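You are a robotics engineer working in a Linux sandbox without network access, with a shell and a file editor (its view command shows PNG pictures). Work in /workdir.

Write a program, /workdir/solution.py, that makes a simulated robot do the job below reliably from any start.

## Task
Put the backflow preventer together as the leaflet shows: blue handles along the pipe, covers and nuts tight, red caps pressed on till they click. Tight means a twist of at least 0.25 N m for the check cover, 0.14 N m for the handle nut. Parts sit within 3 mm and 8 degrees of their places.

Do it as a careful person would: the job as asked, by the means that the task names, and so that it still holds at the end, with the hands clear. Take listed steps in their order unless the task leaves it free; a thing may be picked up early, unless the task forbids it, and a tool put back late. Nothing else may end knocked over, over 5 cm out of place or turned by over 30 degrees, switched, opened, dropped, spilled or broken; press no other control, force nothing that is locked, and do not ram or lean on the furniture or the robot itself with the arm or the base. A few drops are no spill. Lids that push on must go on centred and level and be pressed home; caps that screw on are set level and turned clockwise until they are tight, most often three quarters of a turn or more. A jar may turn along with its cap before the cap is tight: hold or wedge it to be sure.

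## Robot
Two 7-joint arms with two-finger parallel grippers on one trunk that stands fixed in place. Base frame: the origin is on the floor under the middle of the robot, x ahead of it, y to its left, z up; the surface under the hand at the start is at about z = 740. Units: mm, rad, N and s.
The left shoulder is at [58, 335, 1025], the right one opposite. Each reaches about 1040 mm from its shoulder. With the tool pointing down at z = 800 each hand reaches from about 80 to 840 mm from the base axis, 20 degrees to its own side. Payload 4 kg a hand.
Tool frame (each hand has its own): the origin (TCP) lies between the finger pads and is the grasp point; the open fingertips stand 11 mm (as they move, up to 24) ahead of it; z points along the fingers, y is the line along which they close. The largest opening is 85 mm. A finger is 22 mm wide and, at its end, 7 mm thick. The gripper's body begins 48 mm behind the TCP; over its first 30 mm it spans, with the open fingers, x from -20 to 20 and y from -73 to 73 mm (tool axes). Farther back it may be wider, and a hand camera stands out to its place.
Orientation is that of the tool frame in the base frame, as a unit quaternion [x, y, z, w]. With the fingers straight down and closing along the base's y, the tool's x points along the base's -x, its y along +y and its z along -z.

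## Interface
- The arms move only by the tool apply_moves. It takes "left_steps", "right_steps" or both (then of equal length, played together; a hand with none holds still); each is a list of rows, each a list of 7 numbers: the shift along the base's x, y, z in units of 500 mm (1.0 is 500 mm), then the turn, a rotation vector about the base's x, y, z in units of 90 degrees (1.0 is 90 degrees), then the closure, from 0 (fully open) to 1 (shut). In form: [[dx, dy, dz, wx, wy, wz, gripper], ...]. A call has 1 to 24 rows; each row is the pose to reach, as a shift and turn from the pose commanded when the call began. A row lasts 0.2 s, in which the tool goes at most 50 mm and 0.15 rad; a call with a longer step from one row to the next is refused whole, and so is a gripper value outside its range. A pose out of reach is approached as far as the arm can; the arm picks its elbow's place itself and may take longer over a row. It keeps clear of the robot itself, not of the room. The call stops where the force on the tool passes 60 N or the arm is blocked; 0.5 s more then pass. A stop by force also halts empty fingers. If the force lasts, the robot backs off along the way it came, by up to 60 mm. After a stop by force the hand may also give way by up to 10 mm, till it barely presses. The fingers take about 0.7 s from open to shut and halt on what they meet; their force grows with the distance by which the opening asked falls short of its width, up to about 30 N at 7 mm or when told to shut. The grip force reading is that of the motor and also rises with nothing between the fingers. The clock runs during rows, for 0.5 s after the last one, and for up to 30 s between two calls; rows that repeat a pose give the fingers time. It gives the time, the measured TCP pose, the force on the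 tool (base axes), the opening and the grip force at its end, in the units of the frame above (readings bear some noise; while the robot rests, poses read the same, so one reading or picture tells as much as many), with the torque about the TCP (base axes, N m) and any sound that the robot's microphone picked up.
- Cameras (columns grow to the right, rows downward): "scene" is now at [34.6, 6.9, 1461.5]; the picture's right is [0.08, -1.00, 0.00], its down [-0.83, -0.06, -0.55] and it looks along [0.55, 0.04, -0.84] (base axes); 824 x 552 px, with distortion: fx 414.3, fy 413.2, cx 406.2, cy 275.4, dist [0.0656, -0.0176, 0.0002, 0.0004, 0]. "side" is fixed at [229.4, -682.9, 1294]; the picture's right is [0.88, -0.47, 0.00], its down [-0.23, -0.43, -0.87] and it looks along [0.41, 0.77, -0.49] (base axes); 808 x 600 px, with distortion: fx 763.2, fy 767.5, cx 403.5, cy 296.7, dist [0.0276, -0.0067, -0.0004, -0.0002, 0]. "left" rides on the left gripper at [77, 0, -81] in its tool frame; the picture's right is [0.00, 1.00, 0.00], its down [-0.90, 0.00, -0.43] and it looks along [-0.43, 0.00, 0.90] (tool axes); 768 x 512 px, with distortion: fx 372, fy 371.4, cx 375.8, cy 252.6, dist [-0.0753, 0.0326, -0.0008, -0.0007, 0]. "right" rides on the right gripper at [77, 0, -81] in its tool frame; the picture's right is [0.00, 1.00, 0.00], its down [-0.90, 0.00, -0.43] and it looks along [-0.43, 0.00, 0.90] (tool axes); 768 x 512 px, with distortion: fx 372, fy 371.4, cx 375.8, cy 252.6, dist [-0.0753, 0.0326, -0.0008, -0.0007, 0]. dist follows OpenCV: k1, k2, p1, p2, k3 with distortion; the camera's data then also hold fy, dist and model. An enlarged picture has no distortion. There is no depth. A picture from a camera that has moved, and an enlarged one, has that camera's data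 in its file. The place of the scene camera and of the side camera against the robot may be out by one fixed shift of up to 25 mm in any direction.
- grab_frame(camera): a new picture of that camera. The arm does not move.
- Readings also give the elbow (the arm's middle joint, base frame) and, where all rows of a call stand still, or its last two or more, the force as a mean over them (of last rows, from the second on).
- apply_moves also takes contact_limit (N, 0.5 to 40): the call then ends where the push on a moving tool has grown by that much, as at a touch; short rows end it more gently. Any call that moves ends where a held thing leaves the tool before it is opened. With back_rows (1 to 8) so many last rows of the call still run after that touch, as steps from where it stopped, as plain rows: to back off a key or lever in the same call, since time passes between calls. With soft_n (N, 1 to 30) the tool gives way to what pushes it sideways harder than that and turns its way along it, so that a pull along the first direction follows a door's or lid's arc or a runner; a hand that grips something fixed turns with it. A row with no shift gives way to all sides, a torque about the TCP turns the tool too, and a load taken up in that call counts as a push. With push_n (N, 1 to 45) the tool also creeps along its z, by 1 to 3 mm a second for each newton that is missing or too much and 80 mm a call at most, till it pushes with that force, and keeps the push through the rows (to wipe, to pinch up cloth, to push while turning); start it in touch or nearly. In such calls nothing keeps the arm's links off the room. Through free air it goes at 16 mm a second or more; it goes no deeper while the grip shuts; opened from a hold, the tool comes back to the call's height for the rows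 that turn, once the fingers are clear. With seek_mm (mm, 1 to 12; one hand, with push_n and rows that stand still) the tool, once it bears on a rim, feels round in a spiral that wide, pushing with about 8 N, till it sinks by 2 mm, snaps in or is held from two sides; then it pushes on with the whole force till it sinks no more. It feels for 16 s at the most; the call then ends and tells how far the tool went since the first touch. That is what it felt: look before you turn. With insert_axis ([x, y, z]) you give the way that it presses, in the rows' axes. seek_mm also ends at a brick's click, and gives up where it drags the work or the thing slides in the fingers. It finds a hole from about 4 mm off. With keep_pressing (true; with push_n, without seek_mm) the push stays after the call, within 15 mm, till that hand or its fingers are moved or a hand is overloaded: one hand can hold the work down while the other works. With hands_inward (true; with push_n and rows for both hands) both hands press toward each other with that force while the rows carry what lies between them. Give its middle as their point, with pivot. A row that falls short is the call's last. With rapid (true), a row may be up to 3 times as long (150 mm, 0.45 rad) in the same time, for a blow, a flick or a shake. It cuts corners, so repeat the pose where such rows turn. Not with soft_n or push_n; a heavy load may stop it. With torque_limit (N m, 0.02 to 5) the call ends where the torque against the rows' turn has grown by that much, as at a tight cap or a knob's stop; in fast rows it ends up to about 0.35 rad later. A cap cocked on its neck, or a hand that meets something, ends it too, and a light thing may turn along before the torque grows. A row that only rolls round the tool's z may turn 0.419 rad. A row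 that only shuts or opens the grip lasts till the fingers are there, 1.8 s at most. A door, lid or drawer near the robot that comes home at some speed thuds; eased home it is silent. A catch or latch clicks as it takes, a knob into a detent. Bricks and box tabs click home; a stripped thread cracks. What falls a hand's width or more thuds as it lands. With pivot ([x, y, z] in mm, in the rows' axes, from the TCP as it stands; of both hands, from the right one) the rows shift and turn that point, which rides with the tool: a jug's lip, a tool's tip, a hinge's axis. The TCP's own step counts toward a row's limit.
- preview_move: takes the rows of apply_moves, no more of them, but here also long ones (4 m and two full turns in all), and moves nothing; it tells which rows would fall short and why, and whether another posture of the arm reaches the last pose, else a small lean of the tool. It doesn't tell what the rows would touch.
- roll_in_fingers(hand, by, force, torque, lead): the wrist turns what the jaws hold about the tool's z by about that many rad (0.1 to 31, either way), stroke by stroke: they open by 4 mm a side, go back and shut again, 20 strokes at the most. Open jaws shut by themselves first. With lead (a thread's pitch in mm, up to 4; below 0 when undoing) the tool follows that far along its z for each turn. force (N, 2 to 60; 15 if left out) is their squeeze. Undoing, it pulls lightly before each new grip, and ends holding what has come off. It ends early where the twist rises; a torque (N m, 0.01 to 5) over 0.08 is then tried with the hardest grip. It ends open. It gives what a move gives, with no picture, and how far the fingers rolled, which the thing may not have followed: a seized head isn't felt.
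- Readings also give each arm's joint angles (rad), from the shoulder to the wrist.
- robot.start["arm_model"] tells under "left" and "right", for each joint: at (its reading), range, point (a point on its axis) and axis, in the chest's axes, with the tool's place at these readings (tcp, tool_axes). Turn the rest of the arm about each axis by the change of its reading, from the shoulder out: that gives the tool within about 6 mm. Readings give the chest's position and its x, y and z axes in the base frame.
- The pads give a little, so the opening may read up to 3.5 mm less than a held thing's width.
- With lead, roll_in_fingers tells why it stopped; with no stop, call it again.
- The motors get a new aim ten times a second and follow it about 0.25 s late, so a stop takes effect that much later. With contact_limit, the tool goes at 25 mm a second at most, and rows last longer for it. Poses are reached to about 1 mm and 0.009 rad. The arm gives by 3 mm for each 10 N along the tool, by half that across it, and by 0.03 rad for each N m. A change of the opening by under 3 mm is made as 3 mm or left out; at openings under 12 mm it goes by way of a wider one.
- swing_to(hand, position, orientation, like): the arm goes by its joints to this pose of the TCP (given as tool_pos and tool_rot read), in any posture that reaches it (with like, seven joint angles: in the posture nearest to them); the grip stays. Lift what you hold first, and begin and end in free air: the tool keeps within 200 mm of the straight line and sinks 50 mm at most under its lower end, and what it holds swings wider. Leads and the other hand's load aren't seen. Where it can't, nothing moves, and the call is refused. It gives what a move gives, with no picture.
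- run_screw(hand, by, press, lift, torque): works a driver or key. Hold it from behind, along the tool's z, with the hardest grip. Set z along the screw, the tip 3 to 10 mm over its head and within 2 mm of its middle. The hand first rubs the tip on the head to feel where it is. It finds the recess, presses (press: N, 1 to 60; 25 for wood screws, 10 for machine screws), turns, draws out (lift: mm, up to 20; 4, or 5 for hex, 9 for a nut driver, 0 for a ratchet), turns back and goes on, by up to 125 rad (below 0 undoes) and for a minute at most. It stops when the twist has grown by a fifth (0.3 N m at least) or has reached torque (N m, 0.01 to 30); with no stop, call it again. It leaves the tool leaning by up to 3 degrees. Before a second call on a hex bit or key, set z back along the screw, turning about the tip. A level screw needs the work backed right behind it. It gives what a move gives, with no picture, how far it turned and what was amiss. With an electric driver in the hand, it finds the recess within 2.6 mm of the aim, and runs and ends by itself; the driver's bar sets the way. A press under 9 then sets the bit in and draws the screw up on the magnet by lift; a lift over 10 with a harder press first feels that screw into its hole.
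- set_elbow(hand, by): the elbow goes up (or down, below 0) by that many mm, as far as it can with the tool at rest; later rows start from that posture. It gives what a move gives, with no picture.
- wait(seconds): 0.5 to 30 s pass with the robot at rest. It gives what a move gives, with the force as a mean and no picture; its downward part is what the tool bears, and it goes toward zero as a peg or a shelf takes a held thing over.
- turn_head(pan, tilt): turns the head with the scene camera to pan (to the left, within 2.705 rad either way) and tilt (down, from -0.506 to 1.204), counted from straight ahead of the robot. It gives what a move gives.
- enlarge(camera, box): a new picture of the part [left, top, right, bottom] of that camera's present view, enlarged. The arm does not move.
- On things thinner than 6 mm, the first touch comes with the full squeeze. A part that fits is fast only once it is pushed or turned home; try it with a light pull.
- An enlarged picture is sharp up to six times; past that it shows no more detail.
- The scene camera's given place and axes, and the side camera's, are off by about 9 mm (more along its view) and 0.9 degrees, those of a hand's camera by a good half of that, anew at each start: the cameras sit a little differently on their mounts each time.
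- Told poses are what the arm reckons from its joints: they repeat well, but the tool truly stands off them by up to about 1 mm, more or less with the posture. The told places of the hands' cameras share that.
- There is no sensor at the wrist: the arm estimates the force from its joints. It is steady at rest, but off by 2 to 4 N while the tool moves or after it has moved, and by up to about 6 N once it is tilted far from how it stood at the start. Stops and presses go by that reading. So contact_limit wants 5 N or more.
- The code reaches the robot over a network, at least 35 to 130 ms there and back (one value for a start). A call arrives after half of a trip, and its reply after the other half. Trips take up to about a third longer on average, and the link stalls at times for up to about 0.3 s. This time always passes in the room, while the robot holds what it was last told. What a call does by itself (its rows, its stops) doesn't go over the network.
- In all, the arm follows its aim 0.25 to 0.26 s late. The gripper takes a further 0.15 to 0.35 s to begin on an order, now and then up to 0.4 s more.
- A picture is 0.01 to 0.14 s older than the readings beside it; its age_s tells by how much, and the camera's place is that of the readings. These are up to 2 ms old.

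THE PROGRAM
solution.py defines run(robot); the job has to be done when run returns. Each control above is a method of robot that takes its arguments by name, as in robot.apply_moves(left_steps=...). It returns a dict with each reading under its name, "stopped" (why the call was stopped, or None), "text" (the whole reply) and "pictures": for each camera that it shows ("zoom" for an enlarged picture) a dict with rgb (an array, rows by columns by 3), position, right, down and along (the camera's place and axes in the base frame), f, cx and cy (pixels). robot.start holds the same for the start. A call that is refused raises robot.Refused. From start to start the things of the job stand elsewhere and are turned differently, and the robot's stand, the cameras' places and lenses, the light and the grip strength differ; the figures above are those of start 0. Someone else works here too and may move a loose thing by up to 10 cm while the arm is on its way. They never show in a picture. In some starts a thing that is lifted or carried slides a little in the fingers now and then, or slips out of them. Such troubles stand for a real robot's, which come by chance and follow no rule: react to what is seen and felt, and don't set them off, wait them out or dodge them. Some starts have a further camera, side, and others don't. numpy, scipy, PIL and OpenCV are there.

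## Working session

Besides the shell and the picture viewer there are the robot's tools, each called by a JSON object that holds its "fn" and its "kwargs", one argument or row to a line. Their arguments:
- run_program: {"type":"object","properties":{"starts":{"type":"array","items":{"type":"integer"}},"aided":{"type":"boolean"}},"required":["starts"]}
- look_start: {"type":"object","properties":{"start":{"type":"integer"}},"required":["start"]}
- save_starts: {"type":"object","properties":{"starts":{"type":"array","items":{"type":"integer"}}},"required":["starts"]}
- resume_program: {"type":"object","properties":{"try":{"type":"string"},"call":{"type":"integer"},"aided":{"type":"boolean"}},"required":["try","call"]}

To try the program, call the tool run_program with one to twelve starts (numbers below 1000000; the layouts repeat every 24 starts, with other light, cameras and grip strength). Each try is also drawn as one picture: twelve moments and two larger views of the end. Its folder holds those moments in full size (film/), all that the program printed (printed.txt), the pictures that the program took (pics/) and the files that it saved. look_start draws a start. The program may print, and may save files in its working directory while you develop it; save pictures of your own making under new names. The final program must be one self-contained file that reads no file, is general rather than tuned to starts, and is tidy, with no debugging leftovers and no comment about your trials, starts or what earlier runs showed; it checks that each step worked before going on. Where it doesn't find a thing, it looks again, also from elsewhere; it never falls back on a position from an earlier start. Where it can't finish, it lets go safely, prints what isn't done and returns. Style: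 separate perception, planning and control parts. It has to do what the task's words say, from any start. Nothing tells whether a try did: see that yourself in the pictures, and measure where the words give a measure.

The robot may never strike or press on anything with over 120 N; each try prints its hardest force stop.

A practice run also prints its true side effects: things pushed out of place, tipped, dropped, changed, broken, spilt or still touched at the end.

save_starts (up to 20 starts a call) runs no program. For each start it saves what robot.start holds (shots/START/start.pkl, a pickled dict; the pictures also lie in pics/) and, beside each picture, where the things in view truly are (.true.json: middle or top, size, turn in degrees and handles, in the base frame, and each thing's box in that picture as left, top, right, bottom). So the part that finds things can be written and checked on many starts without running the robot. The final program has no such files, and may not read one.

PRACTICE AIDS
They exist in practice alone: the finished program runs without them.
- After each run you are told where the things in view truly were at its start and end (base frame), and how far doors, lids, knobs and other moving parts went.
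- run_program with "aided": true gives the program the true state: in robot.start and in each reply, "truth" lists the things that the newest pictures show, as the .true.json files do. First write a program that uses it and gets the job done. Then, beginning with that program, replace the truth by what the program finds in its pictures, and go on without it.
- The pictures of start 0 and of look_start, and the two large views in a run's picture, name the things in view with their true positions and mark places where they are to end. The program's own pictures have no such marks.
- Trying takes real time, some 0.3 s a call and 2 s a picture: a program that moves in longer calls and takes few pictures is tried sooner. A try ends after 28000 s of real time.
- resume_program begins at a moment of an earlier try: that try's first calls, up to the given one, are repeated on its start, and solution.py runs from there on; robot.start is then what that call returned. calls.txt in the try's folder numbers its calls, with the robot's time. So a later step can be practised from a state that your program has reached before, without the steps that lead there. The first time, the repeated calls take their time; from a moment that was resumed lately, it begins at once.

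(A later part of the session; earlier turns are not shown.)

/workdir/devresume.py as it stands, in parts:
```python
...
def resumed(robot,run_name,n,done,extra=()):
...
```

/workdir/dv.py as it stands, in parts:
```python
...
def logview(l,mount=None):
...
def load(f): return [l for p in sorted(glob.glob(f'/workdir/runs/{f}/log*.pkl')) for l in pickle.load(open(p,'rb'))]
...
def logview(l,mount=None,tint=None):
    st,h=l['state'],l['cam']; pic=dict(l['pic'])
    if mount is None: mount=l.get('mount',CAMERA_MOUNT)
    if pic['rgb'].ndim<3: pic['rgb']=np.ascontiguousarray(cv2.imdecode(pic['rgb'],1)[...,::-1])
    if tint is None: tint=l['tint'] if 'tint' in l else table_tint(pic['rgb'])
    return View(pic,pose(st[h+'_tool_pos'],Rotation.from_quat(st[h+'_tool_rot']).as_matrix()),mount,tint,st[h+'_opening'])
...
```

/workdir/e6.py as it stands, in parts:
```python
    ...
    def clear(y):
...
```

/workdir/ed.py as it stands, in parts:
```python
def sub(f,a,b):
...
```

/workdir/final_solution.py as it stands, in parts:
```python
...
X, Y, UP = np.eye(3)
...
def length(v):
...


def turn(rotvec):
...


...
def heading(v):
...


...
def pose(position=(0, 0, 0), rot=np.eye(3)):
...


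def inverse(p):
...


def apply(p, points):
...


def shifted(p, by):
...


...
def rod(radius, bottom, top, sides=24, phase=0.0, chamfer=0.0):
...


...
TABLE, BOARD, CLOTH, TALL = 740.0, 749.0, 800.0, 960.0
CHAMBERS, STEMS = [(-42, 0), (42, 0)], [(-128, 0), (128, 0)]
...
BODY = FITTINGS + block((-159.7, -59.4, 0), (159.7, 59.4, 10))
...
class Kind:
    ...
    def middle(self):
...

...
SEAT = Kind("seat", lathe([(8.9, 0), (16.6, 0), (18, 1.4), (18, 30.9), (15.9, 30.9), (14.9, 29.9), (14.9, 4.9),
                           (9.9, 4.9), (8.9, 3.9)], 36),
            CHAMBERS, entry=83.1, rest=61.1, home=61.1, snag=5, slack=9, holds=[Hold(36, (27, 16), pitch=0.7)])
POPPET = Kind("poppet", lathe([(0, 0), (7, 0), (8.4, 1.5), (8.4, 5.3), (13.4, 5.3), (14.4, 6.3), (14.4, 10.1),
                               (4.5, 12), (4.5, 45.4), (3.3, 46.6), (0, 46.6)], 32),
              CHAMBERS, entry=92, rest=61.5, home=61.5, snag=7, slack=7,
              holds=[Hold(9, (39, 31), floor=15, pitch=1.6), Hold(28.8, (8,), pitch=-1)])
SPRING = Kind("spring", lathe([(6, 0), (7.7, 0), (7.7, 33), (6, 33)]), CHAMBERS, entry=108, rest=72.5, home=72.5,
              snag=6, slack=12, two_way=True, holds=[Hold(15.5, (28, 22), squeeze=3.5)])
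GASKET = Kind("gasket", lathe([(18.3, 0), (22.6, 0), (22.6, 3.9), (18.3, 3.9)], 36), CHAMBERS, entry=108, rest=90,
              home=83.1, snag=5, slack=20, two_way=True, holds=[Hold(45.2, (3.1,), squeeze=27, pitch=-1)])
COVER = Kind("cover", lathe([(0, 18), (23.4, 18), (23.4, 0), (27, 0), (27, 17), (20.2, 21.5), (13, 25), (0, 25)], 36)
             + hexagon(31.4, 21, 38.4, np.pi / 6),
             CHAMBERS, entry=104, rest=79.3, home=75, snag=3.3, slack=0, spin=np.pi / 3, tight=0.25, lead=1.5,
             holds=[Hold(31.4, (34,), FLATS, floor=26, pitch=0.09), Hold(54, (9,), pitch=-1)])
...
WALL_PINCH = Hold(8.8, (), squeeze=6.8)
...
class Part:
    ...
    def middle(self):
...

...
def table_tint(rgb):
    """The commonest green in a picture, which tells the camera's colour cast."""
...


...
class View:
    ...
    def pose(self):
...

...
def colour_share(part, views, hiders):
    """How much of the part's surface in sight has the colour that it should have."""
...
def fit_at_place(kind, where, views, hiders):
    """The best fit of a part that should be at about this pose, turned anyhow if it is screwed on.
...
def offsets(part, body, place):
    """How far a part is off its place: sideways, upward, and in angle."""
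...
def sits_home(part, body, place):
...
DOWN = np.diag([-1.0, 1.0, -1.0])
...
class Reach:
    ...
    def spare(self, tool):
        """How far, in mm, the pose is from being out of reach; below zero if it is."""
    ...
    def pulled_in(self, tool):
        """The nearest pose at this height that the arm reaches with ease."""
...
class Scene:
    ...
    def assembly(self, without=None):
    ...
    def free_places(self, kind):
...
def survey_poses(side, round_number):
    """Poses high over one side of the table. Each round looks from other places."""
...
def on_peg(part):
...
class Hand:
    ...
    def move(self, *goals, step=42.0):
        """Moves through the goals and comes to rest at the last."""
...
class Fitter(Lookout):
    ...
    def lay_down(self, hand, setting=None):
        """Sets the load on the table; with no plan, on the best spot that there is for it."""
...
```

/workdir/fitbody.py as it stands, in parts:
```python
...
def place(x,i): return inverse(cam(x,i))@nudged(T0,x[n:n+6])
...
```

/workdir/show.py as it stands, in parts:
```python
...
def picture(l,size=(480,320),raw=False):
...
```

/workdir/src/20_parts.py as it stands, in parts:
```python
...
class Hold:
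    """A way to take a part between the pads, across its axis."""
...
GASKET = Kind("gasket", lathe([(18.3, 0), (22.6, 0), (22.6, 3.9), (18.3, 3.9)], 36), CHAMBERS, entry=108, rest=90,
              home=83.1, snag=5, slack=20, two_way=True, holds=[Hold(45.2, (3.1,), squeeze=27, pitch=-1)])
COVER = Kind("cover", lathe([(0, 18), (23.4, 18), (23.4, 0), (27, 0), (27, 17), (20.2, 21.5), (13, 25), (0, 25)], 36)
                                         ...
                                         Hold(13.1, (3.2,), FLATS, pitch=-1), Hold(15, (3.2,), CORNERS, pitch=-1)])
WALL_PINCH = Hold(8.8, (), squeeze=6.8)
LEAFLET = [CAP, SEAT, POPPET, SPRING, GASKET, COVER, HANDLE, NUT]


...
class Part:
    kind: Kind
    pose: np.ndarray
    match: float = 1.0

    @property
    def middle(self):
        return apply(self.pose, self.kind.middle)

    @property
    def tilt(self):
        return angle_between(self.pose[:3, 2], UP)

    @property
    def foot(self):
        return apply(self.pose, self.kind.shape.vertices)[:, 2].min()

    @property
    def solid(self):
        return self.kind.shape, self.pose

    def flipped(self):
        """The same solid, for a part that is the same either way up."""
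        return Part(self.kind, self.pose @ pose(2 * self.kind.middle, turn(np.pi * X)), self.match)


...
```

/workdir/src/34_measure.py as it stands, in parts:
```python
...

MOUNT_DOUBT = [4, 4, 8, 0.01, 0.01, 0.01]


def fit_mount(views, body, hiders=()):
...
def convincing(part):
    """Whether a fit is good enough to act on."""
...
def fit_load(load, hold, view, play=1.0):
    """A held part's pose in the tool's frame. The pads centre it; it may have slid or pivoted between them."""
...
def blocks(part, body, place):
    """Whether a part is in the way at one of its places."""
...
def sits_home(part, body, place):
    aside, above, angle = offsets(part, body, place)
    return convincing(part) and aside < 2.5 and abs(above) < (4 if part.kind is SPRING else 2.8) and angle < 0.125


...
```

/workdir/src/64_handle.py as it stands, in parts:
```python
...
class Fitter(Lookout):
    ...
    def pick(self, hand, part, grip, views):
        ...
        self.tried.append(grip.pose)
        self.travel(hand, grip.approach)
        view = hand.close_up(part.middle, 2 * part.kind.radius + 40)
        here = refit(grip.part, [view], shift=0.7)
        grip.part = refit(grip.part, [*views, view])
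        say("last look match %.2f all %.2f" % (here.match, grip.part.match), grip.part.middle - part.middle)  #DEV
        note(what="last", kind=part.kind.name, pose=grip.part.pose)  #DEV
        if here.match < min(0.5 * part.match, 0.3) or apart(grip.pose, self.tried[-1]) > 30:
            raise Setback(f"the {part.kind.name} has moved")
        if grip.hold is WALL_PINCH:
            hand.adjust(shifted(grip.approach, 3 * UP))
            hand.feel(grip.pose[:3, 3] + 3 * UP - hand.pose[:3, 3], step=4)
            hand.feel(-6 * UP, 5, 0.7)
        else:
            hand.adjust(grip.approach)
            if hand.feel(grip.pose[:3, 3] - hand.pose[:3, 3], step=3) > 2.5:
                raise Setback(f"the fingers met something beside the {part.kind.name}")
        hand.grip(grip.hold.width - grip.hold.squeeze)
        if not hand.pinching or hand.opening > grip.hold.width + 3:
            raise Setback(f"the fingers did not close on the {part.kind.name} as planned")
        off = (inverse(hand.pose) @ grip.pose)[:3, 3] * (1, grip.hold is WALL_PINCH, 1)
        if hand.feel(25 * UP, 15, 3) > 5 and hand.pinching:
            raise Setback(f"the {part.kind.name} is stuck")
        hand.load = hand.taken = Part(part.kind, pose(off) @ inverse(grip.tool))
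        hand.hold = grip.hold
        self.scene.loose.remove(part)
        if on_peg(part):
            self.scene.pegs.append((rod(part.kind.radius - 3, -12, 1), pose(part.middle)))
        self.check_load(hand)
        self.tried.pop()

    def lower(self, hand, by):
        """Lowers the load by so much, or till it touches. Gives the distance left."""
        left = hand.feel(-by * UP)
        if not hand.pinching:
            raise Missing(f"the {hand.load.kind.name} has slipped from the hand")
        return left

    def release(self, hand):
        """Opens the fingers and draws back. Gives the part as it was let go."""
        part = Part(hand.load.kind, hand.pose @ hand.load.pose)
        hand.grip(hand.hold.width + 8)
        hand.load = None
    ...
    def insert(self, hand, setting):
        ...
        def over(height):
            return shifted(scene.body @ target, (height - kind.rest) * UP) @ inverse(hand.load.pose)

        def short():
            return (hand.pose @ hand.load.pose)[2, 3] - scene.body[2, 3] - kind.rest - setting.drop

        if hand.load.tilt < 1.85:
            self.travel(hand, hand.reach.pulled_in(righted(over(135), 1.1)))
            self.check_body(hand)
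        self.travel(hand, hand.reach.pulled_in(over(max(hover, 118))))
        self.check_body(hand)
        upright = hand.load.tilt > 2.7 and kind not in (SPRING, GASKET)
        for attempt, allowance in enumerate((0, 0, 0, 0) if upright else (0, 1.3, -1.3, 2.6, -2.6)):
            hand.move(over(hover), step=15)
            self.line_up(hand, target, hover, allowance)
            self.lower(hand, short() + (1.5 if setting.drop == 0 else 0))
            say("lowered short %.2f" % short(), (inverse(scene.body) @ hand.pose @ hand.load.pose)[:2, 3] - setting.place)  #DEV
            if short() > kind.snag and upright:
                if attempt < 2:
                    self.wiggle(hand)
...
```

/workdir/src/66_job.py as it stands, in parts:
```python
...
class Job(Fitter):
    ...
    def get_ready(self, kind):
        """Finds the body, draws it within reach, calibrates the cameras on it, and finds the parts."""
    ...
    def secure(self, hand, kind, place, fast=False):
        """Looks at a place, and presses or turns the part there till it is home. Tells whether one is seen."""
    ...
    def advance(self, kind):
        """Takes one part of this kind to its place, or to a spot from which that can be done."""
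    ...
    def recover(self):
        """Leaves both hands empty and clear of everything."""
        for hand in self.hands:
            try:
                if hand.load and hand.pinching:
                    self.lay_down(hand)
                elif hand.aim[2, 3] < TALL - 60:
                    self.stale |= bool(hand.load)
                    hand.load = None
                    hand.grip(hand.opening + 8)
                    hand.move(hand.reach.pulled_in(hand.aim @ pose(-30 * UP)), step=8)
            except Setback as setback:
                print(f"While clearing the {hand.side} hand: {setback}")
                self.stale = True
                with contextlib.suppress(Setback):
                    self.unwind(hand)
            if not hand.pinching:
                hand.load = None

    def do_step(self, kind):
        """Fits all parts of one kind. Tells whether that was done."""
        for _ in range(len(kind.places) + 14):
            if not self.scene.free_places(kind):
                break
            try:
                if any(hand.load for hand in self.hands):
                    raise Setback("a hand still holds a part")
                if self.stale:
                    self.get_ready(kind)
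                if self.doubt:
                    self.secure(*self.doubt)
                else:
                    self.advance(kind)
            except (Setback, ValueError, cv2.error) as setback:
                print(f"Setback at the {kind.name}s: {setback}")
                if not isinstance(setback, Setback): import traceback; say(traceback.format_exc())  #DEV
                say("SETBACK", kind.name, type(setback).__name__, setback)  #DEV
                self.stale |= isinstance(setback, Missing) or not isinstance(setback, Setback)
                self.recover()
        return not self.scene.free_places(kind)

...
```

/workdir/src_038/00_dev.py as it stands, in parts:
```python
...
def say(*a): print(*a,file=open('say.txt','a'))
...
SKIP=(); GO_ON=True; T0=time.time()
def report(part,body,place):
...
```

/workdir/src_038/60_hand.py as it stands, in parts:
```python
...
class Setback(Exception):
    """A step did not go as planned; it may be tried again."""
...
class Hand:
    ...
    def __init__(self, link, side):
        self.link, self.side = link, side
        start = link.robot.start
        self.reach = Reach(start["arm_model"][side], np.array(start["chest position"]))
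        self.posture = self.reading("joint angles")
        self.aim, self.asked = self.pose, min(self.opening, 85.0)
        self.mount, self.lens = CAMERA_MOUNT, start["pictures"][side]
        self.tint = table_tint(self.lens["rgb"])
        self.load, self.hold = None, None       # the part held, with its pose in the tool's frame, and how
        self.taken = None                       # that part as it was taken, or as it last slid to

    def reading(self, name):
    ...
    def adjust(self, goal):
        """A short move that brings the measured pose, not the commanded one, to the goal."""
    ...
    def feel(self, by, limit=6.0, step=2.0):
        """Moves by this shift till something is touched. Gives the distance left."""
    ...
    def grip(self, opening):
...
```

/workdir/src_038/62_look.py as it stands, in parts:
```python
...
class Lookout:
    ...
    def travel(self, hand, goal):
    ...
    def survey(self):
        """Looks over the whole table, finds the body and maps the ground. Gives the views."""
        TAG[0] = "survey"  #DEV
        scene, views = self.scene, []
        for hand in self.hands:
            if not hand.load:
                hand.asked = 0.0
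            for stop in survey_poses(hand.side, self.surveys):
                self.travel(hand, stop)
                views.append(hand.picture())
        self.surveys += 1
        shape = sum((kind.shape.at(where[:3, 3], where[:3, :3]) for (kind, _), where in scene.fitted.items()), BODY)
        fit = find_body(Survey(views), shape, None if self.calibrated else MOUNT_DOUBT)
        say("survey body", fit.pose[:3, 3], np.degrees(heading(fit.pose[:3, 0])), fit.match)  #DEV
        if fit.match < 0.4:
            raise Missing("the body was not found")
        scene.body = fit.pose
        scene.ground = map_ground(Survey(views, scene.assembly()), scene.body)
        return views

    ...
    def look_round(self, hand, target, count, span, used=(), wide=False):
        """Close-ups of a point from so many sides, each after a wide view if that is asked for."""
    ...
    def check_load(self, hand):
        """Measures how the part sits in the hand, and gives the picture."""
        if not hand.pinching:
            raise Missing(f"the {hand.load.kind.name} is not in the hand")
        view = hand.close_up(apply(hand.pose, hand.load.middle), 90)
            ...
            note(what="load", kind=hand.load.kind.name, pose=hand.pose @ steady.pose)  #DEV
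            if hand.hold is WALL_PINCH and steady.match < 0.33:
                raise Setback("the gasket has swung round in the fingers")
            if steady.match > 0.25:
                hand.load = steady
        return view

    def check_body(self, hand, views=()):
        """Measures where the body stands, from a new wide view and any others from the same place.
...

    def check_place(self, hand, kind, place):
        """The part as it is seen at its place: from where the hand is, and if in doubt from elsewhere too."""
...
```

```bash
cd /workdir && cat > t_ch.py <<'E'
"""how the chamber's stack is seen in the views of the gasket's check"""
from dv import *
def cases(run,kindname):
    L=load(run); body=None
    for i,l in enumerate(L):
        for f in l.get('fits',[]):
            if f.get('what')=='body': body=f['pose']
        fs=l.get('fits',[])
        ins=[f for f in fs if f.get('what')=='inspect' and f['kind']==kindname]; pl=[f for f in fs if f.get('what')=='place' and f['kind']==kindname]
        if ins and pl and body is not None:
            b=pose(body[:3,3],turn(heading(body[:3,0])*UP)); p=min(CHAMBERS,key=lambda p:length(apply(b,(*p,83))-pl[0]['pose'][:3,3]))
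            yield l['n'],b,p,[logview(x) for x in L[i+1-ins[-1]['views']:i+1]]
if __name__=='__main__':
  for run in sys.argv[1:]:
    for n,b,p,views in cases(run,'gasket'):
        out=[]
        for kind in (SEAT,POPPET,SPRING,GASKET):
            hiders=[(BODY,b)]+[(k.shape,b@pose((*p,k.home))) for k in (SEAT,POPPET,SPRING,GASKET) if k is not kind]
            part=fit_at_place(kind,b@pose((*p,kind.home)),views[:2],hiders); o=offsets(part,b,p)
            out.append('%s m%.2f c%.2f (%.1f %.1f %.0f)%s'%(kind.name[:3],part.match,colour_share(part,views[:2],hiders),o[0],o[1],np.degrees(o[2]),' ' if sits_home(part,b,p) else '!'))
        print(run,n,*out,flush=True)
E
python3 t_ch.py $(ls runs | grep "^03[89]_") | cut -c5-
```

```text
start122 790 sea m0.91 c0.64 (0.4 0.5 0)  pop m0.69 c0.59 (0.4 0.3 0)  spr m0.61 c0.60 (0.3 -1.5 0)  gas m0.00 c0.02 (0.4 -0.8 1)!
start122 818 sea m0.86 c0.62 (0.3 0.4 0)  pop m0.71 c0.47 (0.4 0.3 0)  spr m0.61 c0.64 (0.1 -0.9 1)  gas m0.71 c0.87 (0.6 0.5 0) 
start122 847 sea m0.90 c0.58 (0.2 0.7 0)  pop m0.72 c0.55 (0.5 0.3 0)  spr m0.63 c0.62 (0.3 -1.1 1)  gas m0.73 c0.87 (0.4 0.9 0) 
start126 1013 sea m0.62 c0.78 (1.1 0.4 0)  pop m0.00 c0.00 (0.5 -0.5 2)! spr m0.41 c0.93 (0.9 -1.1 0)  gas m0.00 c0.07 (1.0 -1.9 3)!
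start126 1043 sea m0.63 c0.74 (1.1 0.3 0)  pop m0.00 c0.00 (0.1 0.2 2)! spr m0.36 c0.85 (0.3 -0.4 1)  gas m0.71 c0.82 (0.7 0.7 0) 
start137 800 sea m0.29 c0.48 (0.6 -0.8 2)! pop m0.49 c0.39 (1.3 0.3 1)  spr m0.60 c0.56 (1.4 -1.0 1)  gas m0.00 c0.00 (0.8 -1.0 1)!
start137 828 sea m0.84 c0.58 (0.1 0.5 0)  pop m0.67 c0.44 (0.3 0.6 0)  spr m0.64 c0.63 (0.7 0.3 0)  gas m0.72 c0.79 (0.3 0.6 1) 
start137 857 sea m0.83 c0.56 (0.7 0.6 0)  pop m0.61 c0.48 (1.0 0.3 0)  spr m0.40 c0.43 (1.2 0.5 1)  gas m0.74 c0.86 (0.7 0.7 0) 
start141 1210 sea m0.88 c0.58 (0.3 0.7 0)  pop m0.74 c0.61 (0.3 0.1 0)  spr m0.63 c0.52 (1.0 -1.1 1)  gas m0.00 c0.02 (0.3 -0.9 0)!
start141 1241 sea m0.72 c0.32 (0.4 0.7 0)  pop m0.72 c0.53 (0.3 0.3 0)  spr m0.66 c0.53 (1.3 -0.2 0)  gas m0.46 c0.64 (0.3 -2.9 2)!
start141 1273 sea m0.90 c0.58 (0.2 0.5 0)  pop m0.70 c0.62 (0.5 0.0 0)  spr m0.67 c0.60 (1.1 -0.9 0)  gas m0.65 c0.85 (0.7 1.3 1) 
start141 1304 sea m0.00 c0.00 (0.6 0.9 3)! pop m0.80 c0.82 (1.2 -1.2 0)  spr m0.00 c0.05 (1.6 1.3 1)! gas m0.71 c0.92 (1.1 0.6 0) 
start144 380 sea m0.90 c0.64 (0.2 0.7 0)  pop m0.68 c0.57 (0.7 0.2 0)  spr m0.59 c0.60 (1.1 -1.2 1)  gas m0.72 c0.91 (0.5 0.9 0) 
start144 409 sea m0.93 c0.52 (0.1 0.3 0)  pop m0.65 c0.72 (0.5 -0.2 0)  spr m0.73 c0.52 (1.8 -0.6 0)  gas m0.67 c0.83 (0.4 0.6 1) 
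start147 509 sea m0.88 c0.65 (0.3 0.0 0)  pop m0.68 c0.65 (0.4 -0.6 0)  spr m0.59 c0.55 (1.1 0.4 0)  gas m0.76 c0.84 (0.7 0.3 0) 
start147 539 sea m0.87 c0.55 (0.1 0.9 0)  pop m0.63 c0.52 (0.5 0.3 0)  spr m0.63 c0.59 (1.5 -0.7 1)  gas m0.62 c0.84 (0.4 0.8 1) 
start149 448 sea m0.85 c0.73 (0.6 1.1 0)  pop m0.67 c0.47 (0.7 0.5 2)  spr m0.40 c0.52 (0.8 0.8 2)  gas m0.71 c0.87 (0.4 1.3 0) 
start149 479 sea m0.88 c0.33 (0.6 0.7 0)  pop m0.68 c0.53 (1.2 0.5 0)  spr m0.65 c0.43 (0.8 1.0 1)  gas m0.63 c0.87 (0.4 1.2 1) 
start152 437 sea m0.91 c0.56 (0.1 0.2 0)  pop m0.72 c0.58 (0.5 -0.2 0)  spr m0.56 c0.55 (1.0 -0.3 0)  gas m0.73 c0.81 (0.5 0.6 0) 
start152 487 sea m0.92 c0.58 (1.3 -1.3 0)  pop m0.80 c0.49 (1.0 -1.7 0)  spr m0.61 c0.53 (0.9 -0.9 1)  gas m0.00 c0.02 (1.1 -3.4 2)!
start152 519 sea m0.91 c0.72 (0.1 0.1 0)  pop m0.71 c0.53 (0.3 -0.2 1)  spr m0.70 c0.60 (1.3 -1.1 1)  gas m0.72 c0.91 (0.3 0.5 0) 
start156 400 sea m0.81 c0.79 (1.0 -0.1 0)  pop m0.00 c0.00 (0.9 0.0 2)! spr m0.12 c0.59 (0.9 0.5 1)! gas m0.00 c0.00 (1.1 -1.9 1)!
start156 449 sea m0.79 c0.89 (0.2 0.2 0)  pop m0.00 c0.00 (0.2 -1.6 1)! spr m0.17 c0.60 (0.4 0.5 1)! gas m0.76 c0.82 (0.5 0.5 0) 
start156 477 sea m0.84 c0.60 (0.6 -0.1 0)  pop m0.68 c0.51 (0.4 -0.7 0)  spr m0.62 c0.58 (0.9 -1.8 0)  gas m0.74 c0.90 (1.0 0.0 0) 
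start163 367 sea m0.84 c0.64 (0.3 0.1 0)  pop m0.67 c0.47 (0.7 -0.5 0)  spr m0.47 c0.55 (0.4 0.3 1)  gas m0.70 c0.92 (0.1 0.3 1) 
start163 396 sea m0.86 c0.56 (0.1 0.2 0)  pop m0.73 c0.66 (0.6 -0.2 0)  spr m0.62 c0.56 (1.3 -1.5 1)  gas m0.66 c0.88 (0.5 0.8 1) 
start164 1454 sea m0.87 c0.60 (0.0 0.5 0)  pop m0.68 c0.45 (0.6 -0.0 0)  spr m0.60 c0.63 (0.8 -0.1 1)  gas m0.75 c0.87 (0.4 0.5 1) 
start164 1671 sea m0.00 c0.01 (0.5 -1.5 4)! pop m0.72 c0.72 (0.6 -1.2 0)  spr m0.00 c0.02 (1.0 0.3 0)! gas m0.22 c0.30 (0.6 -2.9 0)!
start164 1702 sea m0.00 c0.00 (0.4 -1.8 3)! pop m0.75 c0.83 (0.3 -0.7 0)  spr m0.00 c0.06 (0.7 2.9 1)! gas m0.74 c0.93 (0.5 1.2 0) 
```

```bash
cd /workdir && awk '/===== gasket/{f=1} /SETBACK gasket/{if(f)exit} f' runs/039_start153/say.txt | cut -c1-230 | tail -14; awk '/===== gasket/{f=1} /SETBACK gasket/{if(f)exit} f' runs/039_start156/say.txt | cut -c1-230 | tail -12;  python3 - <<'E'
from dv import *
from show import picture
ims=[]
for r in ('039_start153','039_start156','031_start90'):
    L=load(r); ls=[l for l in L if any(f.get('what')=='load' and f['kind']=='gasket' for f in l.get('fits',[]))]
    ims+=[picture(l,raw=True) for l in ls[:{'039_start153':1,'039_start156':3,'031_start90':3}[r]]]
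ims=ims[:4]+ims[-1:]+ims[4:5]
cv2.imwrite('tmp/a.png',np.vstack([np.hstack(ims[k:k+3]) for k in range(0,len(ims),3)]))
E
```

```text
  .355 637.7  left_st=23 [668.2, 288.1, 858.8] F[0.7, -0.7, -0.2] T-0.04 o40.3/0.1 e1297 q[0.6, -0.7, 1.1, -1.6]
inspect gasket [674.56 279.46 762.49] moved [ 1.73 -0.81  1.78] foot 760.5 tilt 0.0 match 0.65 out 0.71
plan (3.141592653589793,) w 8.8 cost -11.9 lean 36 -> (-42, 0) cost 8.1 drop 0.0 lean 36
  .357 643.8  left_st=23 [647.0, 252.7, 817.1] F[-0.5, -1.5, 0.3] T0.06 o15.2/0.1 e1300 q[0.5, 0.3, 0.5, -0.1]
  .358 645.6  left_st=6 [645.0, 249.4, 793.2] F[0.9, -4.0, -0.2] T0.37 o15.2/0.0 e1278 q[0.5, 0.4, 0.4, -0.0]
last look match 0.55 all 0.62 [-0.15 -0.26 -0.2 ]
  .360 646.9  left_st=3 [645.0, 249.3, 795.7] F[0.5, -1.6, -1.4] T0.05 o15.2/0.1 e1279 q[0.5, 0.4, 0.5, -0.0]
  .361 648.7  contact=6.0 left_st=6 [652.6, 256.9, 781.2] F[0.8, -2.7, -0.1] T0.23 o15.2/0.3 e1267 q[0.5, 0.4, 0.4, -0.0]
  .362 651.4  contact=5 left_st=10 [652.8, 256.3, 775.9] F[-0.7, -1.4, 2.8] T0.1 o15.2/0.1 e1263 q[0.5, 0.4, 0.4, -0.0]
  .363 652.8  left_st=2 [654.4, 257.1, 778.7] F[3.3, -0.3, 4.0] T0.11 o7.8/39.2 e1263 q[0.6, 0.4, 0.4, -0.0]
  .364 655.4  contact=15 left_st=10 [652.3, 256.0, 799.8] F[-2.2, -0.5, -6.5] T0.13 o7.8/39.3 e1280 q[0.5, 0.4, 0.5, 0.0]
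load gasket shift [ 0.93  1.31 -1.15] turn [-2.5  1.8 -0.9] match 0.25 shift [ 0.72  1.96 -0.44] turn [-5.3  3.2 -0.7] match 0.31
  .366 658.5  left_st=12 [572.2, 72.7, 887.4] F[0.6, 5.5, 24.2] T0.2 o4.3/34.2 e1316 q[0.7, 0.6, 0.5, -0.2]
  .367 660.2  left_st=4 [571.7, 71.1, 886.8] F[-2.1, -0.8, 2.8] T0.04 o1.9/0.0 e1316 q[0.7, 0.6, 0.5, -0.2] stopped in row 4 (left hand): the held thing left the tool; the commanded pose is now the measured one
last look match 0.67 all 0.63 [ 0.05 -0.21  0.1 ]
  .354 605.0  right_s=3 [582.6, -199.6, 793.3] F[1.9, 0.6, -1.3] T-0.11 o15.1/0.0 e1284 q[-0.3, 1.1, 1.1, -0.8]
  .355 606.8  contact=6.0 right_s=6 [589.2, -209.3, 779.2] F[2.6, 1.5, -1.5] T0.03 o15.1/0.0 e1276 q[-0.3, 1.1, 1.0, -0.8]
  .356 609.1  contact=5 right_s=10 [589.0, -209.0, 776.0] F[2.3, 0.0, -0.5] T0.1 o15.1/0.0 e1274 q[-0.3, 1.1, 1.0, -0.8] stopped in row 9 (right hand): TOUCH
  .357 610.5  right_s=2 [589.9, -209.4, 778.6] F[-1.0, -0.7, 4.7] T0.04 o7.9/33.0 e1275 q[-0.3, 1.1, 1.0, -0.8]
  .358 613.0  contact=15 right_s=10 [589.2, -209.6, 801.5] F[1.4, 1.1, -1.6] T-0.12 o7.9/32.5 e1289 q[-0.3, 1.1, 1.0, -0.8]
load gasket shift [-0.24  1.59  0.21] turn [ 0.4 -3.8 -1.8] match 0.50
  .360 616.7  right_s=15 [573.3, 53.8, 875.9] F[1.0, -0.8, 0.4] T0.15 o7.9/32.6 e1328 q[-0.5, 1.3, 0.8, -0.4]
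body [0.51 0.82 0.52] [0.23 0.14 0.16] z 738.77 seen 0.56 match 0.62
  .362 617.9  right_s=3 [572.9, 55.2, 874.7] F[-0.7, 0.1, 4.0] T0.07 o4.3/27.0 e1325 q[-0.5, 1.4, 0.8, -0.4]
  .363 619.1  right_s=3 [572.8, 56.0, 873.5] F[-1.8, -0.2, 5.4] T-0.04 o4.8/26.9 e1325 q[-0.5, 1.3, 0.8, -0.3]
load gasket shift [-1.08  0.27 -0.58] turn [ 2.3 -0.9 -0.2] match 0.15
```

View /workdir/tmp/a.png

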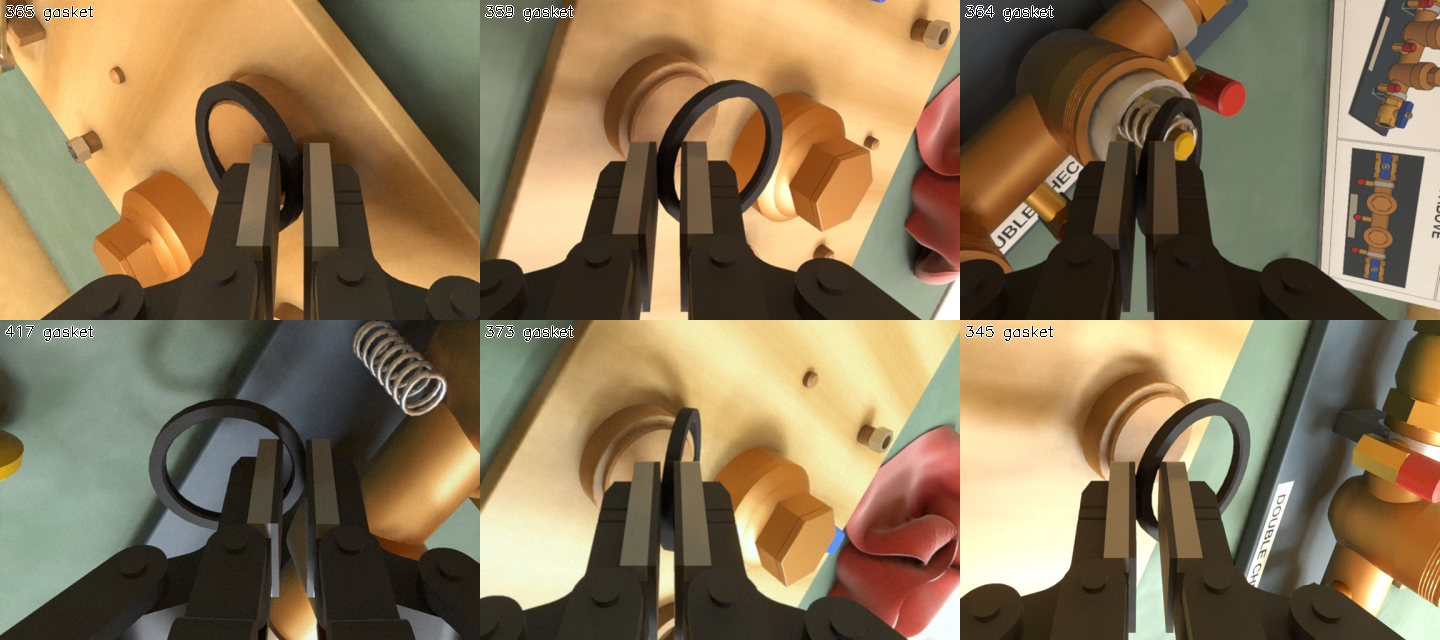

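```bash
cd /workdir && cp -r src src_040 && cat ed.py && python3 - <<'E'
from ed import sub
# colour cast from the survey
sub('60_hand.py','''        self.tint = table_tint(self.lens["rgb"])
''','''        self.tint = None                        # the table's colour in this camera
''')
sub('62_look.py','''            for stop in survey_poses(hand.side, self.surveys):
                self.travel(hand, stop)
                views.append(hand.picture())
''','''            own = []
            for stop in survey_poses(hand.side, self.surveys):
                self.travel(hand, stop)
                own.append(hand.picture())
            hand.tint = np.median([table_tint(view.rgb) for view in own], 0)
            for view in own:
                view.tint = hand.tint
            views += own
''')
# load check keeps the match
sub('62_look.py','''            if hand.hold is WALL_PINCH and steady.match < 0.33:
                raise Setback("the gasket has swung round in the fingers")
            if steady.match > 0.25:
                hand.load = steady
        return view
''','''            trusted = steady.match > (0.33 if hand.hold is WALL_PINCH else 0.25)
            hand.load = steady if trusted else Part(steady.kind, hand.load.pose, steady.match)
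        return view

    def check_ring(self, hand):
        """Makes sure that a ring taken by its wall still stands out from the fingers as it was taken."""
        self.check_load(hand)
        if hand.hold is WALL_PINCH and (hand.load.match < 0.33 or hand.opening < FLAT_PINCH):
            raise Setback("the gasket has swung round in the fingers")
''')
E
grep -n "tint" src/*.py | grep -v "^src/30\|for tint in"
```

```text
def sub(f,a,b):
    f='/workdir/src/'+f; s=open(f).read(); assert s.count(a)==1,(f,a,s.count(a)); open(f,'w').write(s.replace(a,b))
src/00_dev.py:18:    LOG.append(dict(n=hand.link.n,tag=TAG[0],cam=h,box=box,pic=pic,mount=hand.mount,tint=hand.tint,state={k:v for k,v in hand.link.readings.items() if k.startswith(h)}))
src/60_hand.py:54:        self.tint = None                        # the table's colour in this camera
src/60_hand.py:171:        return View(picture, self.pose, self.mount, self.tint, self.opening)
src/62_look.py:63:            hand.tint = np.median([table_tint(view.rgb) for view in own], 0)
src/62_look.py:65:                view.tint = hand.tint
```

```bash
cd /workdir && python3 - <<'E'
from ed import sub
sub('62_look.py','''
    def check_ring(self, hand):
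        """Makes sure that a ring taken by its wall still stands out from the fingers as it was taken."""
        self.check_load(hand)
        if hand.hold is WALL_PINCH and (hand.load.match < 0.33 or hand.opening < FLAT_PINCH):
            raise Setback("the gasket has swung round in the fingers")
''','')
sub('62_look.py','''            trusted = steady.match > (0.33 if hand.hold is WALL_PINCH else 0.25)
            hand.load = steady if trusted else Part(steady.kind, hand.load.pose, steady.match)
''','''            trusted = steady.match > (RING_MATCH if hand.hold is WALL_PINCH else 0.25)
            hand.load = steady if trusted else Part(steady.kind, hand.load.pose, steady.match)
''')
sub('20_parts.py','''WALL_PINCH = Hold(8.8, (), squeeze=6.8)
''','''WALL_PINCH = Hold(8.8, (), squeeze=6.8)
FLAT_RING = 6.3                     # with less opening than this, a pinched ring has swung flat between the pads
''')
sub('34_measure.py','''MOUNT_DOUBT = [4, 4, 8, 0.01, 0.01, 0.01]
''','''MOUNT_DOUBT = [4, 4, 8, 0.01, 0.01, 0.01]
RING_MATCH = 0.33                   # a pinched ring that fits worse than this is not where it should be
''')
sub('20_parts.py','home=83.1, snag=5, slack=20','home=83.1, snag=np.inf, slack=20')
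sub('20_parts.py','''              home=83.1, snag=np.inf, slack=20, two_way=True, holds=[Hold(45.2, (3.1,), squeeze=27, pitch=-1)])''',
'''              home=83.1, snag=30, slack=20, two_way=True, holds=[Hold(45.2, (3.1,), squeeze=27, pitch=-1)])''')
sub('60_hand.py','''    @property
    def points(self):''','''    @property
    def ring_swung(self):
        """Whether a ring that was taken by its wall has swung round in the fingers."""
        return self.hold is WALL_PINCH and (self.opening < FLAT_RING or self.load.match < RING_MATCH)

    @property
    def points(self):''')
sub('64_handle.py','''            raise Setback(f"the {part.kind.name} has moved")
        if grip.hold is WALL_PINCH:
            hand.adjust(shifted(grip.approach, 3 * UP))
            hand.feel(grip.pose[:3, 3] + 3 * UP - hand.pose[:3, 3], step=4)
            hand.feel(-6 * UP, 5, 0.7)
        else:
            hand.adjust(grip.approach)
            if hand.feel(grip.pose[:3, 3] - hand.pose[:3, 3], step=3) > 2.5:
                raise Setback(f"the fingers met something beside the {part.kind.name}")
        hand.grip(grip.hold.width - grip.hold.squeeze)
        if not hand.pinching or hand.opening > grip.hold.width + 3:
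            raise Setback(f"the fingers did not close on the {part.kind.name} as planned")
        off = (inverse(hand.pose) @ grip.pose)[:3, 3] * (1, grip.hold is WALL_PINCH, 1)
        if hand.feel(25 * UP, 15, 3) > 5 and hand.pinching:
            raise Setback(f"the {part.kind.name} is stuck")
        hand.load = hand.taken = Part(part.kind, pose(off) @ inverse(grip.tool))
        hand.hold = grip.hold
        self.scene.loose.remove(part)
        if on_peg(part):
            self.scene.pegs.append((rod(part.kind.radius - 3, -12, 1), pose(part.middle)))
        self.check_load(hand)
        self.tried.pop()
''','''            raise Setback(f"the {part.kind.name} has moved")
        hand.adjust(shifted(grip.approach, 3 * UP * (grip.hold is WALL_PINCH)))
        idle = hand.reading("wrist_force")[2]
        if grip.hold is WALL_PINCH:
            hand.feel(grip.pose[:3, 3] + 3 * UP - hand.pose[:3, 3], step=4)
            hand.feel(-6 * UP, 5, 0.7)
        elif hand.feel(grip.pose[:3, 3] - hand.pose[:3, 3], step=3) > 2.5:
            raise Setback(f"the fingers met something beside the {part.kind.name}")
        hand.grip(grip.hold.width - grip.hold.squeeze)
        if not hand.pinching or hand.opening > grip.hold.width + 3:
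            raise Setback(f"the fingers did not close on the {part.kind.name} as planned")
        self.lift(hand, part, grip, idle)
        self.tried.pop()

    def lift(self, hand, part, grip, idle):
        """Lifts the part and sees how it sits in the hand. idle is the upward force on the empty tool.
        A ring that brings its peg along, and so the board, is let down again."""
        off = (inverse(hand.pose) @ grip.pose)[:3, 3] * (1, grip.hold is WALL_PINCH, 1)
        if hand.feel(25 * UP, 15, 3) > 5 and hand.pinching:
            raise Setback(f"the {part.kind.name} is stuck")
        hand.load = hand.taken = expected = Part(part.kind, pose(off) @ inverse(grip.tool))
        hand.hold, weight = grip.hold, idle - hand.reading("wrist_force")[2]
        if on_peg(part):
            self.scene.pegs.append((rod(part.kind.radius - 3, -12, 1), pose(part.middle)))
        view = self.check_load(hand)
        if grip.hold is WALL_PINCH and on_peg(part) and hand.opening > FLAT_RING:
            if weight > 3.8 or fit_load(expected, WALL_PINCH, view).match < RING_MATCH + 0.03:
                hand.load = None
                hand.feel(-25 * UP, 9, 3)
                raise Setback("the gasket has not come off its peg")
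        self.scene.loose.remove(part)
        if hand.ring_swung:
            raise Setback("the gasket has swung round in the fingers")
''')
sub('64_handle.py','''        self.travel(hand, hand.reach.pulled_in(over(max(hover, 118))))
        self.check_body(hand)
''','''        self.travel(hand, hand.reach.pulled_in(over(145 if kind is GASKET else max(hover, 118))))
        self.check_body(hand)
        if hand.ring_swung:
            raise Setback("the gasket has swung round in the fingers")
''')
sub('62_look.py','''    def check_place(self, hand, kind, place):''','''    def check_stack(self, hand, place):
        """Looks once more at the parts fitted at a place. Gives the kinds that no longer seem to sit there."""
        TAG[0] = "stack"  #DEV
        scene, amiss = self.scene, []
        kinds = [kind for kind in LEAFLET if (kind, place) in scene.fitted]
        views = self.look_round(hand, apply(scene.body, (*place, 88)), 2, 90) if kinds else []
        for kind in kinds:
            part = fit_at_place(kind, scene.body @ pose((*place, kind.home)), views, scene.assembly((kind, place)))
            report(part, scene.body, place)  #DEV
            if not sits_home(part, scene.body, place):
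                amiss.append(kind)
        return amiss

    def check_place(self, hand, kind, place):''')
E
grep -n "doubt" src/66_job.py devresume.py devrun.py; cat devresume.py devrun.py
```

```text
src/66_job.py:13:        self.doubt = None           # the hand, kind and place of a part that may or may not have got there
src/66_job.py:66:        self.doubt = None
src/66_job.py:76:        self.doubt = (hand, kind, place) if blocks(seen, scene.body, place) else None
src/66_job.py:93:        self.doubt = hand, kind, place
src/66_job.py:106:            self.doubt = hand, kind, place
src/66_job.py:138:                if self.doubt:
src/66_job.py:139:                    self.secure(*self.doubt)
src/66_job.py:154:                if GO_ON: self.doubt = None; continue  #DEV
class Proxy:
    def __init__(s,robot,start): s._r=robot; s.start=start
    def __getattr__(s,k): return getattr(s._r,k)
def resumed(robot,run_name,n,done,extra=()):
    s0=pickle.load(open('/workdir/shots/0/start.pkl','rb')); L=[l for l in load_log(run_name) if l['n']<=n]
    start={**s0,**{k:v for k,v in robot.start.items() if k!='pictures'}}; start['pictures']={}
    for h in ('left','right'):
        pic=dict([l for l in L if l['cam']==h and l['box'] is None][0]['pic']); pic['rgb']=np.ascontiguousarray(cv2.imdecode(pic['rgb'],1)[...,::-1]); start['pictures'][h]=pic
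    job=Job(Proxy(robot,start)); K={k.name:k for k in LEAFLET}; sc=job.scene
    for hand in job.hands:
        l=[l for l in L if l['cam']==hand.side][-1]; hand.mount,hand.tint=l['mount'],l['tint']; hand.posture=np.array(s0[hand.side+'_joint angles'])
    F=[f for l in L for f in l.get('fits',[])]; f=[f for f in F if 'ground' in f][-1]
    sc.body=f['body']; sc.ground=Ground(np.float32(f['ground'][0]),None,f['ground'][1]); sc.loose=[Part(K[k],p) for k,p in f['loose'] if k not in done]
    for k,pl in [(K[k],pl) for k in done for pl in K[k].places]+[(K[k],pl) for k,pl in extra]: sc.fitted[k,pl]=pose((*pl,k.home))
    sc.pegs=[(rod(K[f["kind"]].radius-3,-12,1),pose(Part(K[f['kind']],f['pose']).middle)) for f in F if f.get('what')=='last' and on_peg(Part(K[f['kind']],f['pose']))]
    return job
def run(robot):
    try: trial(robot)
    except Exception: import traceback; say(traceback.format_exc()); print("EXC")
    finally: save()
def run(robot):
    try: Job(robot).run()
    except Exception: import traceback; say(traceback.format_exc()); print("EXC")
    finally: save()
```

```bash
cd /workdir && python3 - <<'E'
from ed import sub
sub('34_measure.py','''    return convincing(part) and aside < 2.5 and abs(above) < (4 if part.kind is SPRING else 2.8) and angle < 0.125
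''','''    sideways, upward = (3, 4) if part.kind is SPRING else (2.5, 2.8)
    return convincing(part) and aside < sideways and abs(above) < upward and angle < 0.125
''')
sub('62_look.py','''        views = self.look_round(hand, apply(scene.body, (*place, 88)), 2, 90) if kinds else []
        for kind in kinds:
''','''        if kinds:
            views = self.look_round(hand, apply(scene.body, (*place, 88)), 2, 90)
            self.check_body(hand, views[-1:])
        for kind in kinds:
''')
sub('66_job.py','''        self.doubt = None           # the hand, kind and place of a part that may or may not have got there
''','''        self.doubts = set()         # the kinds and places of parts that may or may not be there
        self.verified = set()       # the places that have been looked over since the last part was brought
''')
sub('66_job.py','''        self.doubt = None
        return convincing(part)
''','''        self.doubts.discard((kind, place))
        return convincing(part)

    def nearest_hand(self, place):
        above = pose(apply(self.scene.body, (*place, 150)), DOWN)
        return max(self.hands, key=lambda hand: hand.reach.spare(above))

    def verify(self, place):
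        """Makes sure that what has been fitted at a place is still there, before more goes on top of it."""
        scene = self.scene
        if place in self.verified or any(blocks(part, scene.body, place) for part in scene.loose):
            return
        amiss = self.check_stack(self.nearest_hand(place), place)
        self.verified.add(place)
        for kind in amiss:
            del scene.fitted[kind, place]
            self.doubts.add((kind, place))
        if amiss:
            raise Setback(f"the {amiss[0].name} is no longer seen at its place")
''')
sub('66_job.py','''        self.doubt = (hand, kind, place) if blocks(seen, scene.body, place) else None
''','''        if blocks(seen, scene.body, place):
            self.doubts.add((kind, place))
''')
sub('66_job.py','''        self.doubt = hand, kind, place
        self.link.sounds.clear()
''','''        self.doubts.add((kind, place))
        self.verified.clear()
        self.link.sounds.clear()
''')
sub('66_job.py','''            self.doubt = hand, kind, place
            raise Missing''','''            self.doubts.add((kind, place))
            raise Missing''')
sub('66_job.py','''                if hand.load and hand.pinching:
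                    self.lay_down(hand)
''','''                if hand.load and hand.pinching:
                    hand.move(hand.reach.pulled_in(shifted(hand.aim, 30 * UP * (hand.aim[2, 3] < TALL - 60))), step=8)
                    self.lay_down(hand)
''')
s=open('src/66_job.py').read()
a=s.index('    def do_step(self, kind):'); b=s.index('        with contextlib.suppress(Setback):\n            self.recover()\n            for hand')
s=s[:a]+'''    def work_on(self, kind):
        """Does the next thing that is due for the parts of this kind."""
        if any(hand.load for hand in self.hands):
            raise Setback("a hand still holds a part")
        if self.stale:
            self.get_ready(kind)
        places = self.scene.free_places(kind)
        for place in places:
            if (kind, place) in self.doubts:
                self.secure(self.nearest_hand(place), kind, place) or self.verify(place)
                return
        for place in places if kind is COVER else ():
            self.verify(place)
        self.advance(kind)

    def run(self):
        attempts = {kind: len(kind.places) + 16 for kind in LEAFLET}
        while kind := next((kind for kind in LEAFLET if self.scene.free_places(kind)), None):
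            if GO_ON: kind = next((k for k in LEAFLET if self.scene.free_places(k) and attempts[k] and k.name not in SKIP), kind)  #DEV
            if kind.name in SKIP: break  #DEV
            if not attempts[kind]:
                break
            attempts[kind] -= 1
            try:
                self.work_on(kind)
            except (Setback, ValueError, cv2.error) as setback:
                print(f"Setback at the {kind.name}s: {setback}")
                if not isinstance(setback, Setback): import traceback; say(traceback.format_exc())  #DEV
                say("SETBACK", kind.name, type(setback).__name__, setback)  #DEV
                self.stale |= isinstance(setback, Missing) or not isinstance(setback, Setback)
                self.recover()
'''+s[b:]
s=s.replace('''                self.secure(self.nearest_hand(place), kind, place) or self.verify(place)
                return
''','''                if not self.secure(self.nearest_hand(place), kind, place):
                    self.verify(place)
                return
''')
open('src/66_job.py','w').write(s)
E
sed -n '/def advance/,/def recover/p' src/66_job.py | cut -c1-140
```

```text
    def advance(self, kind):
        """Takes one part of this kind to its place, or to a spot from which that can be done."""
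        scene = self.scene
        if not scene.parts(kind):
            raise Missing(f"no {kind.name} was found")
        seen, arm, place = assign(self.reaches, scene, kind, self.baffled)
        hand = self.hands[arm]
        if blocks(seen, scene.body, place):
            self.doubts.add((kind, place))
        TAG[0] = kind.name; say("=====", kind.name, hand.side, place, seen.middle.round(), self.link.readings["time"], "real %.0f" % (time.t
        hand.asked = 40.0
        part, views = self.inspect(hand, kind, seen.middle, scene.assembly())
        scene.loose.remove(seen)
        if not convincing(part) or failures(part, self.tried) > 3 + 3 * dismissals(part, scene.dismissed):
            scene.dismissed.append(seen)
            raise Missing(f"the {kind.name} is not where it was seen")
        scene.loose.append(part)
        grip, setting = plan_transfer(self.reaches, arm, scene, part, place, self.tried)
        if grip is None:
            self.baffled.append((hand.reach, part.middle))
            raise Setback(f"there is no way to take the {kind.name}")
        say("plan", grip.family[1:], "w", grip.hold.width, "cost %.1f lean %.0f" % (grip.cost, np.degrees(angle_between(grip.pose[:3, 2], -U
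        self.pick(hand, part, grip, views)
        if not setting.place:
            return self.lay_down(hand, setting)
        self.doubts.add((kind, place))
        self.verified.clear()
        self.link.sounds.clear()
        self.insert(hand, setting)
        if kind.tight:
            hand.push(6)
            tight = self.screw_down(hand, Part(kind, scene.body @ pose((*place, kind.rest))), place)
        else:
            load = hand.load
            self.release(hand)
            if kind is GASKET:
                self.shed_ring(hand, load, place)
            hand.grip(60)
        if not self.secure(hand, kind, place, kind.tight and tight):
            self.doubts.add((kind, place))
            raise Missing(f"the {kind.name} is not seen at its place")

    def recover(self):
```

```bash
cd /workdir && sed -i "s/if tint is None: tint=l\['tint'\] if 'tint' in l else table_tint(pic\['rgb'\])/if tint is None: tint=l['tint'] if l.get('tint') is not None else table_tint(pic['rgb'])/" dv.py && cat > tr1.py <<'E'
def trial(robot):
    global SKIP
    SKIP=('handle','nut')
    job=resumed(robot,'039_start147',570,['cap','seat','poppet','spring','gasket'],[('cover',(42,0))])
    job.scene.loose=[p for p in job.scene.loose if not (p.kind is COVER and p.middle[1]>300)]
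    job.stale=False
    job.run()
E
./mk.sh devresume.py tr1.py; cat mk.sh; sed -n 565,572p runs/039_start147/calls.txt | cut -c1-150; grep -c . runs/039_start147/calls.txt
```

```text
#!/bin/bash
cat src/[0-9]*.py "$@" > solution.py; python3 -m py_compile solution.py
565 1110.3 s roll_in_fingers
566 1111.6 s apply_moves
567 1140.8 s roll_in_fingers
568 1142.6 s apply_moves
569 1144.0 s apply_moves
570 1144.1 s enlarge
571 1149.7 s apply_moves
572 1153.1 s apply_moves
1102
```

{"fn": "resume_program", "kwargs": {
  "try": "039_start147",
  "call": 570
}}

```text
start 147: the program ran to its end; ended at 1383 s after 79 calls; force stops 0; side effects: none; picture: runs/041_start147/film.png
truly, at the start (base frame, mm): backflow preventer middle [615.0, 162.0, 785.0], turned 5.0 degrees; check seat middle [448.0, 352.0, 755.0], turned 137.0 degrees; check poppet middle [503.0, 499.0, 750.0], turned -103.0 degrees; check spring middle [559.0, 549.0, 765.0], turned 46.0 degrees; cover gasket middle [669.0, 408.0, 761.0], turned -90.0 degrees; tee handle middle [669.0, 558.0, 754.0], turned -90.0 degrees; check seat middle [595.0, -100.0, 765.0], turned -90.0 degrees; check poppet middle [568.0, -184.0, 772.0], turned 22.0 degrees; check spring middle [484.0, -67.0, 756.0], turned 81.0 degrees; cover gasket middle [665.0, -100.0, 761.0], turned -90.0 degrees; tee handle middle [665.0, -250.0, 755.0], turned -90.0 degrees; check cover middle [669.0, 483.0, 768.0], turned -90.0 degrees; handle nut middle [734.0, 558.0, 760.0], turned -90.0 degrees; test cock cap middle [710.0, 332.0, 748.0], turned 86.0 degrees; check cover middle [665.0, -175.0, 769.0], turned -90.0 degrees; handle nut middle [730.0, -250.0, 761.0], turned -90.0 degrees
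truly, at the end (base frame, mm): backflow preventer middle [585.0, 147.0, 785.0], turned 6.0 degrees; check seat middle [627.0, 152.0, 817.0], turned 112.0 degrees; check poppet middle [544.0, 142.0, 825.0], turned -149.0 degrees; check spring middle [545.0, 143.0, 830.0], turned 50.0 degrees; cover gasket middle [627.0, 152.0, 825.0], turned 172.0 degrees; tee handle middle [669.0, 558.0, 754.0], turned -90.0 degrees; check seat middle [544.0, 143.0, 817.0], turned -4.0 degrees; check poppet middle [628.0, 152.0, 825.0], turned 44.0 degrees; check spring middle [629.0, 151.0, 830.0], turned 91.0 degrees; cover gasket middle [544.0, 142.0, 825.0], turned 55.0 degrees; tee handle middle [665.0, -250.0, 755.0], turned -90.0 degrees; check cover middle [627.0, 152.0, 834.0], turned -116.0 degrees; handle nut middle [734.0, 559.0, 760.0], turned -90.0 degrees; test cock cap middle [675.0, 117.0, 804.0], turned 61.0 degrees; check cover middle [544.0, 143.0, 834.0], turned -45.0 degrees; handle nut middle [730.0, -249.0, 761.0], turned -90.0 degrees
Setback at the covers: the gasket is no longer seen at its place
Not fitted: 2 handle(s), 2 nut(s)
```

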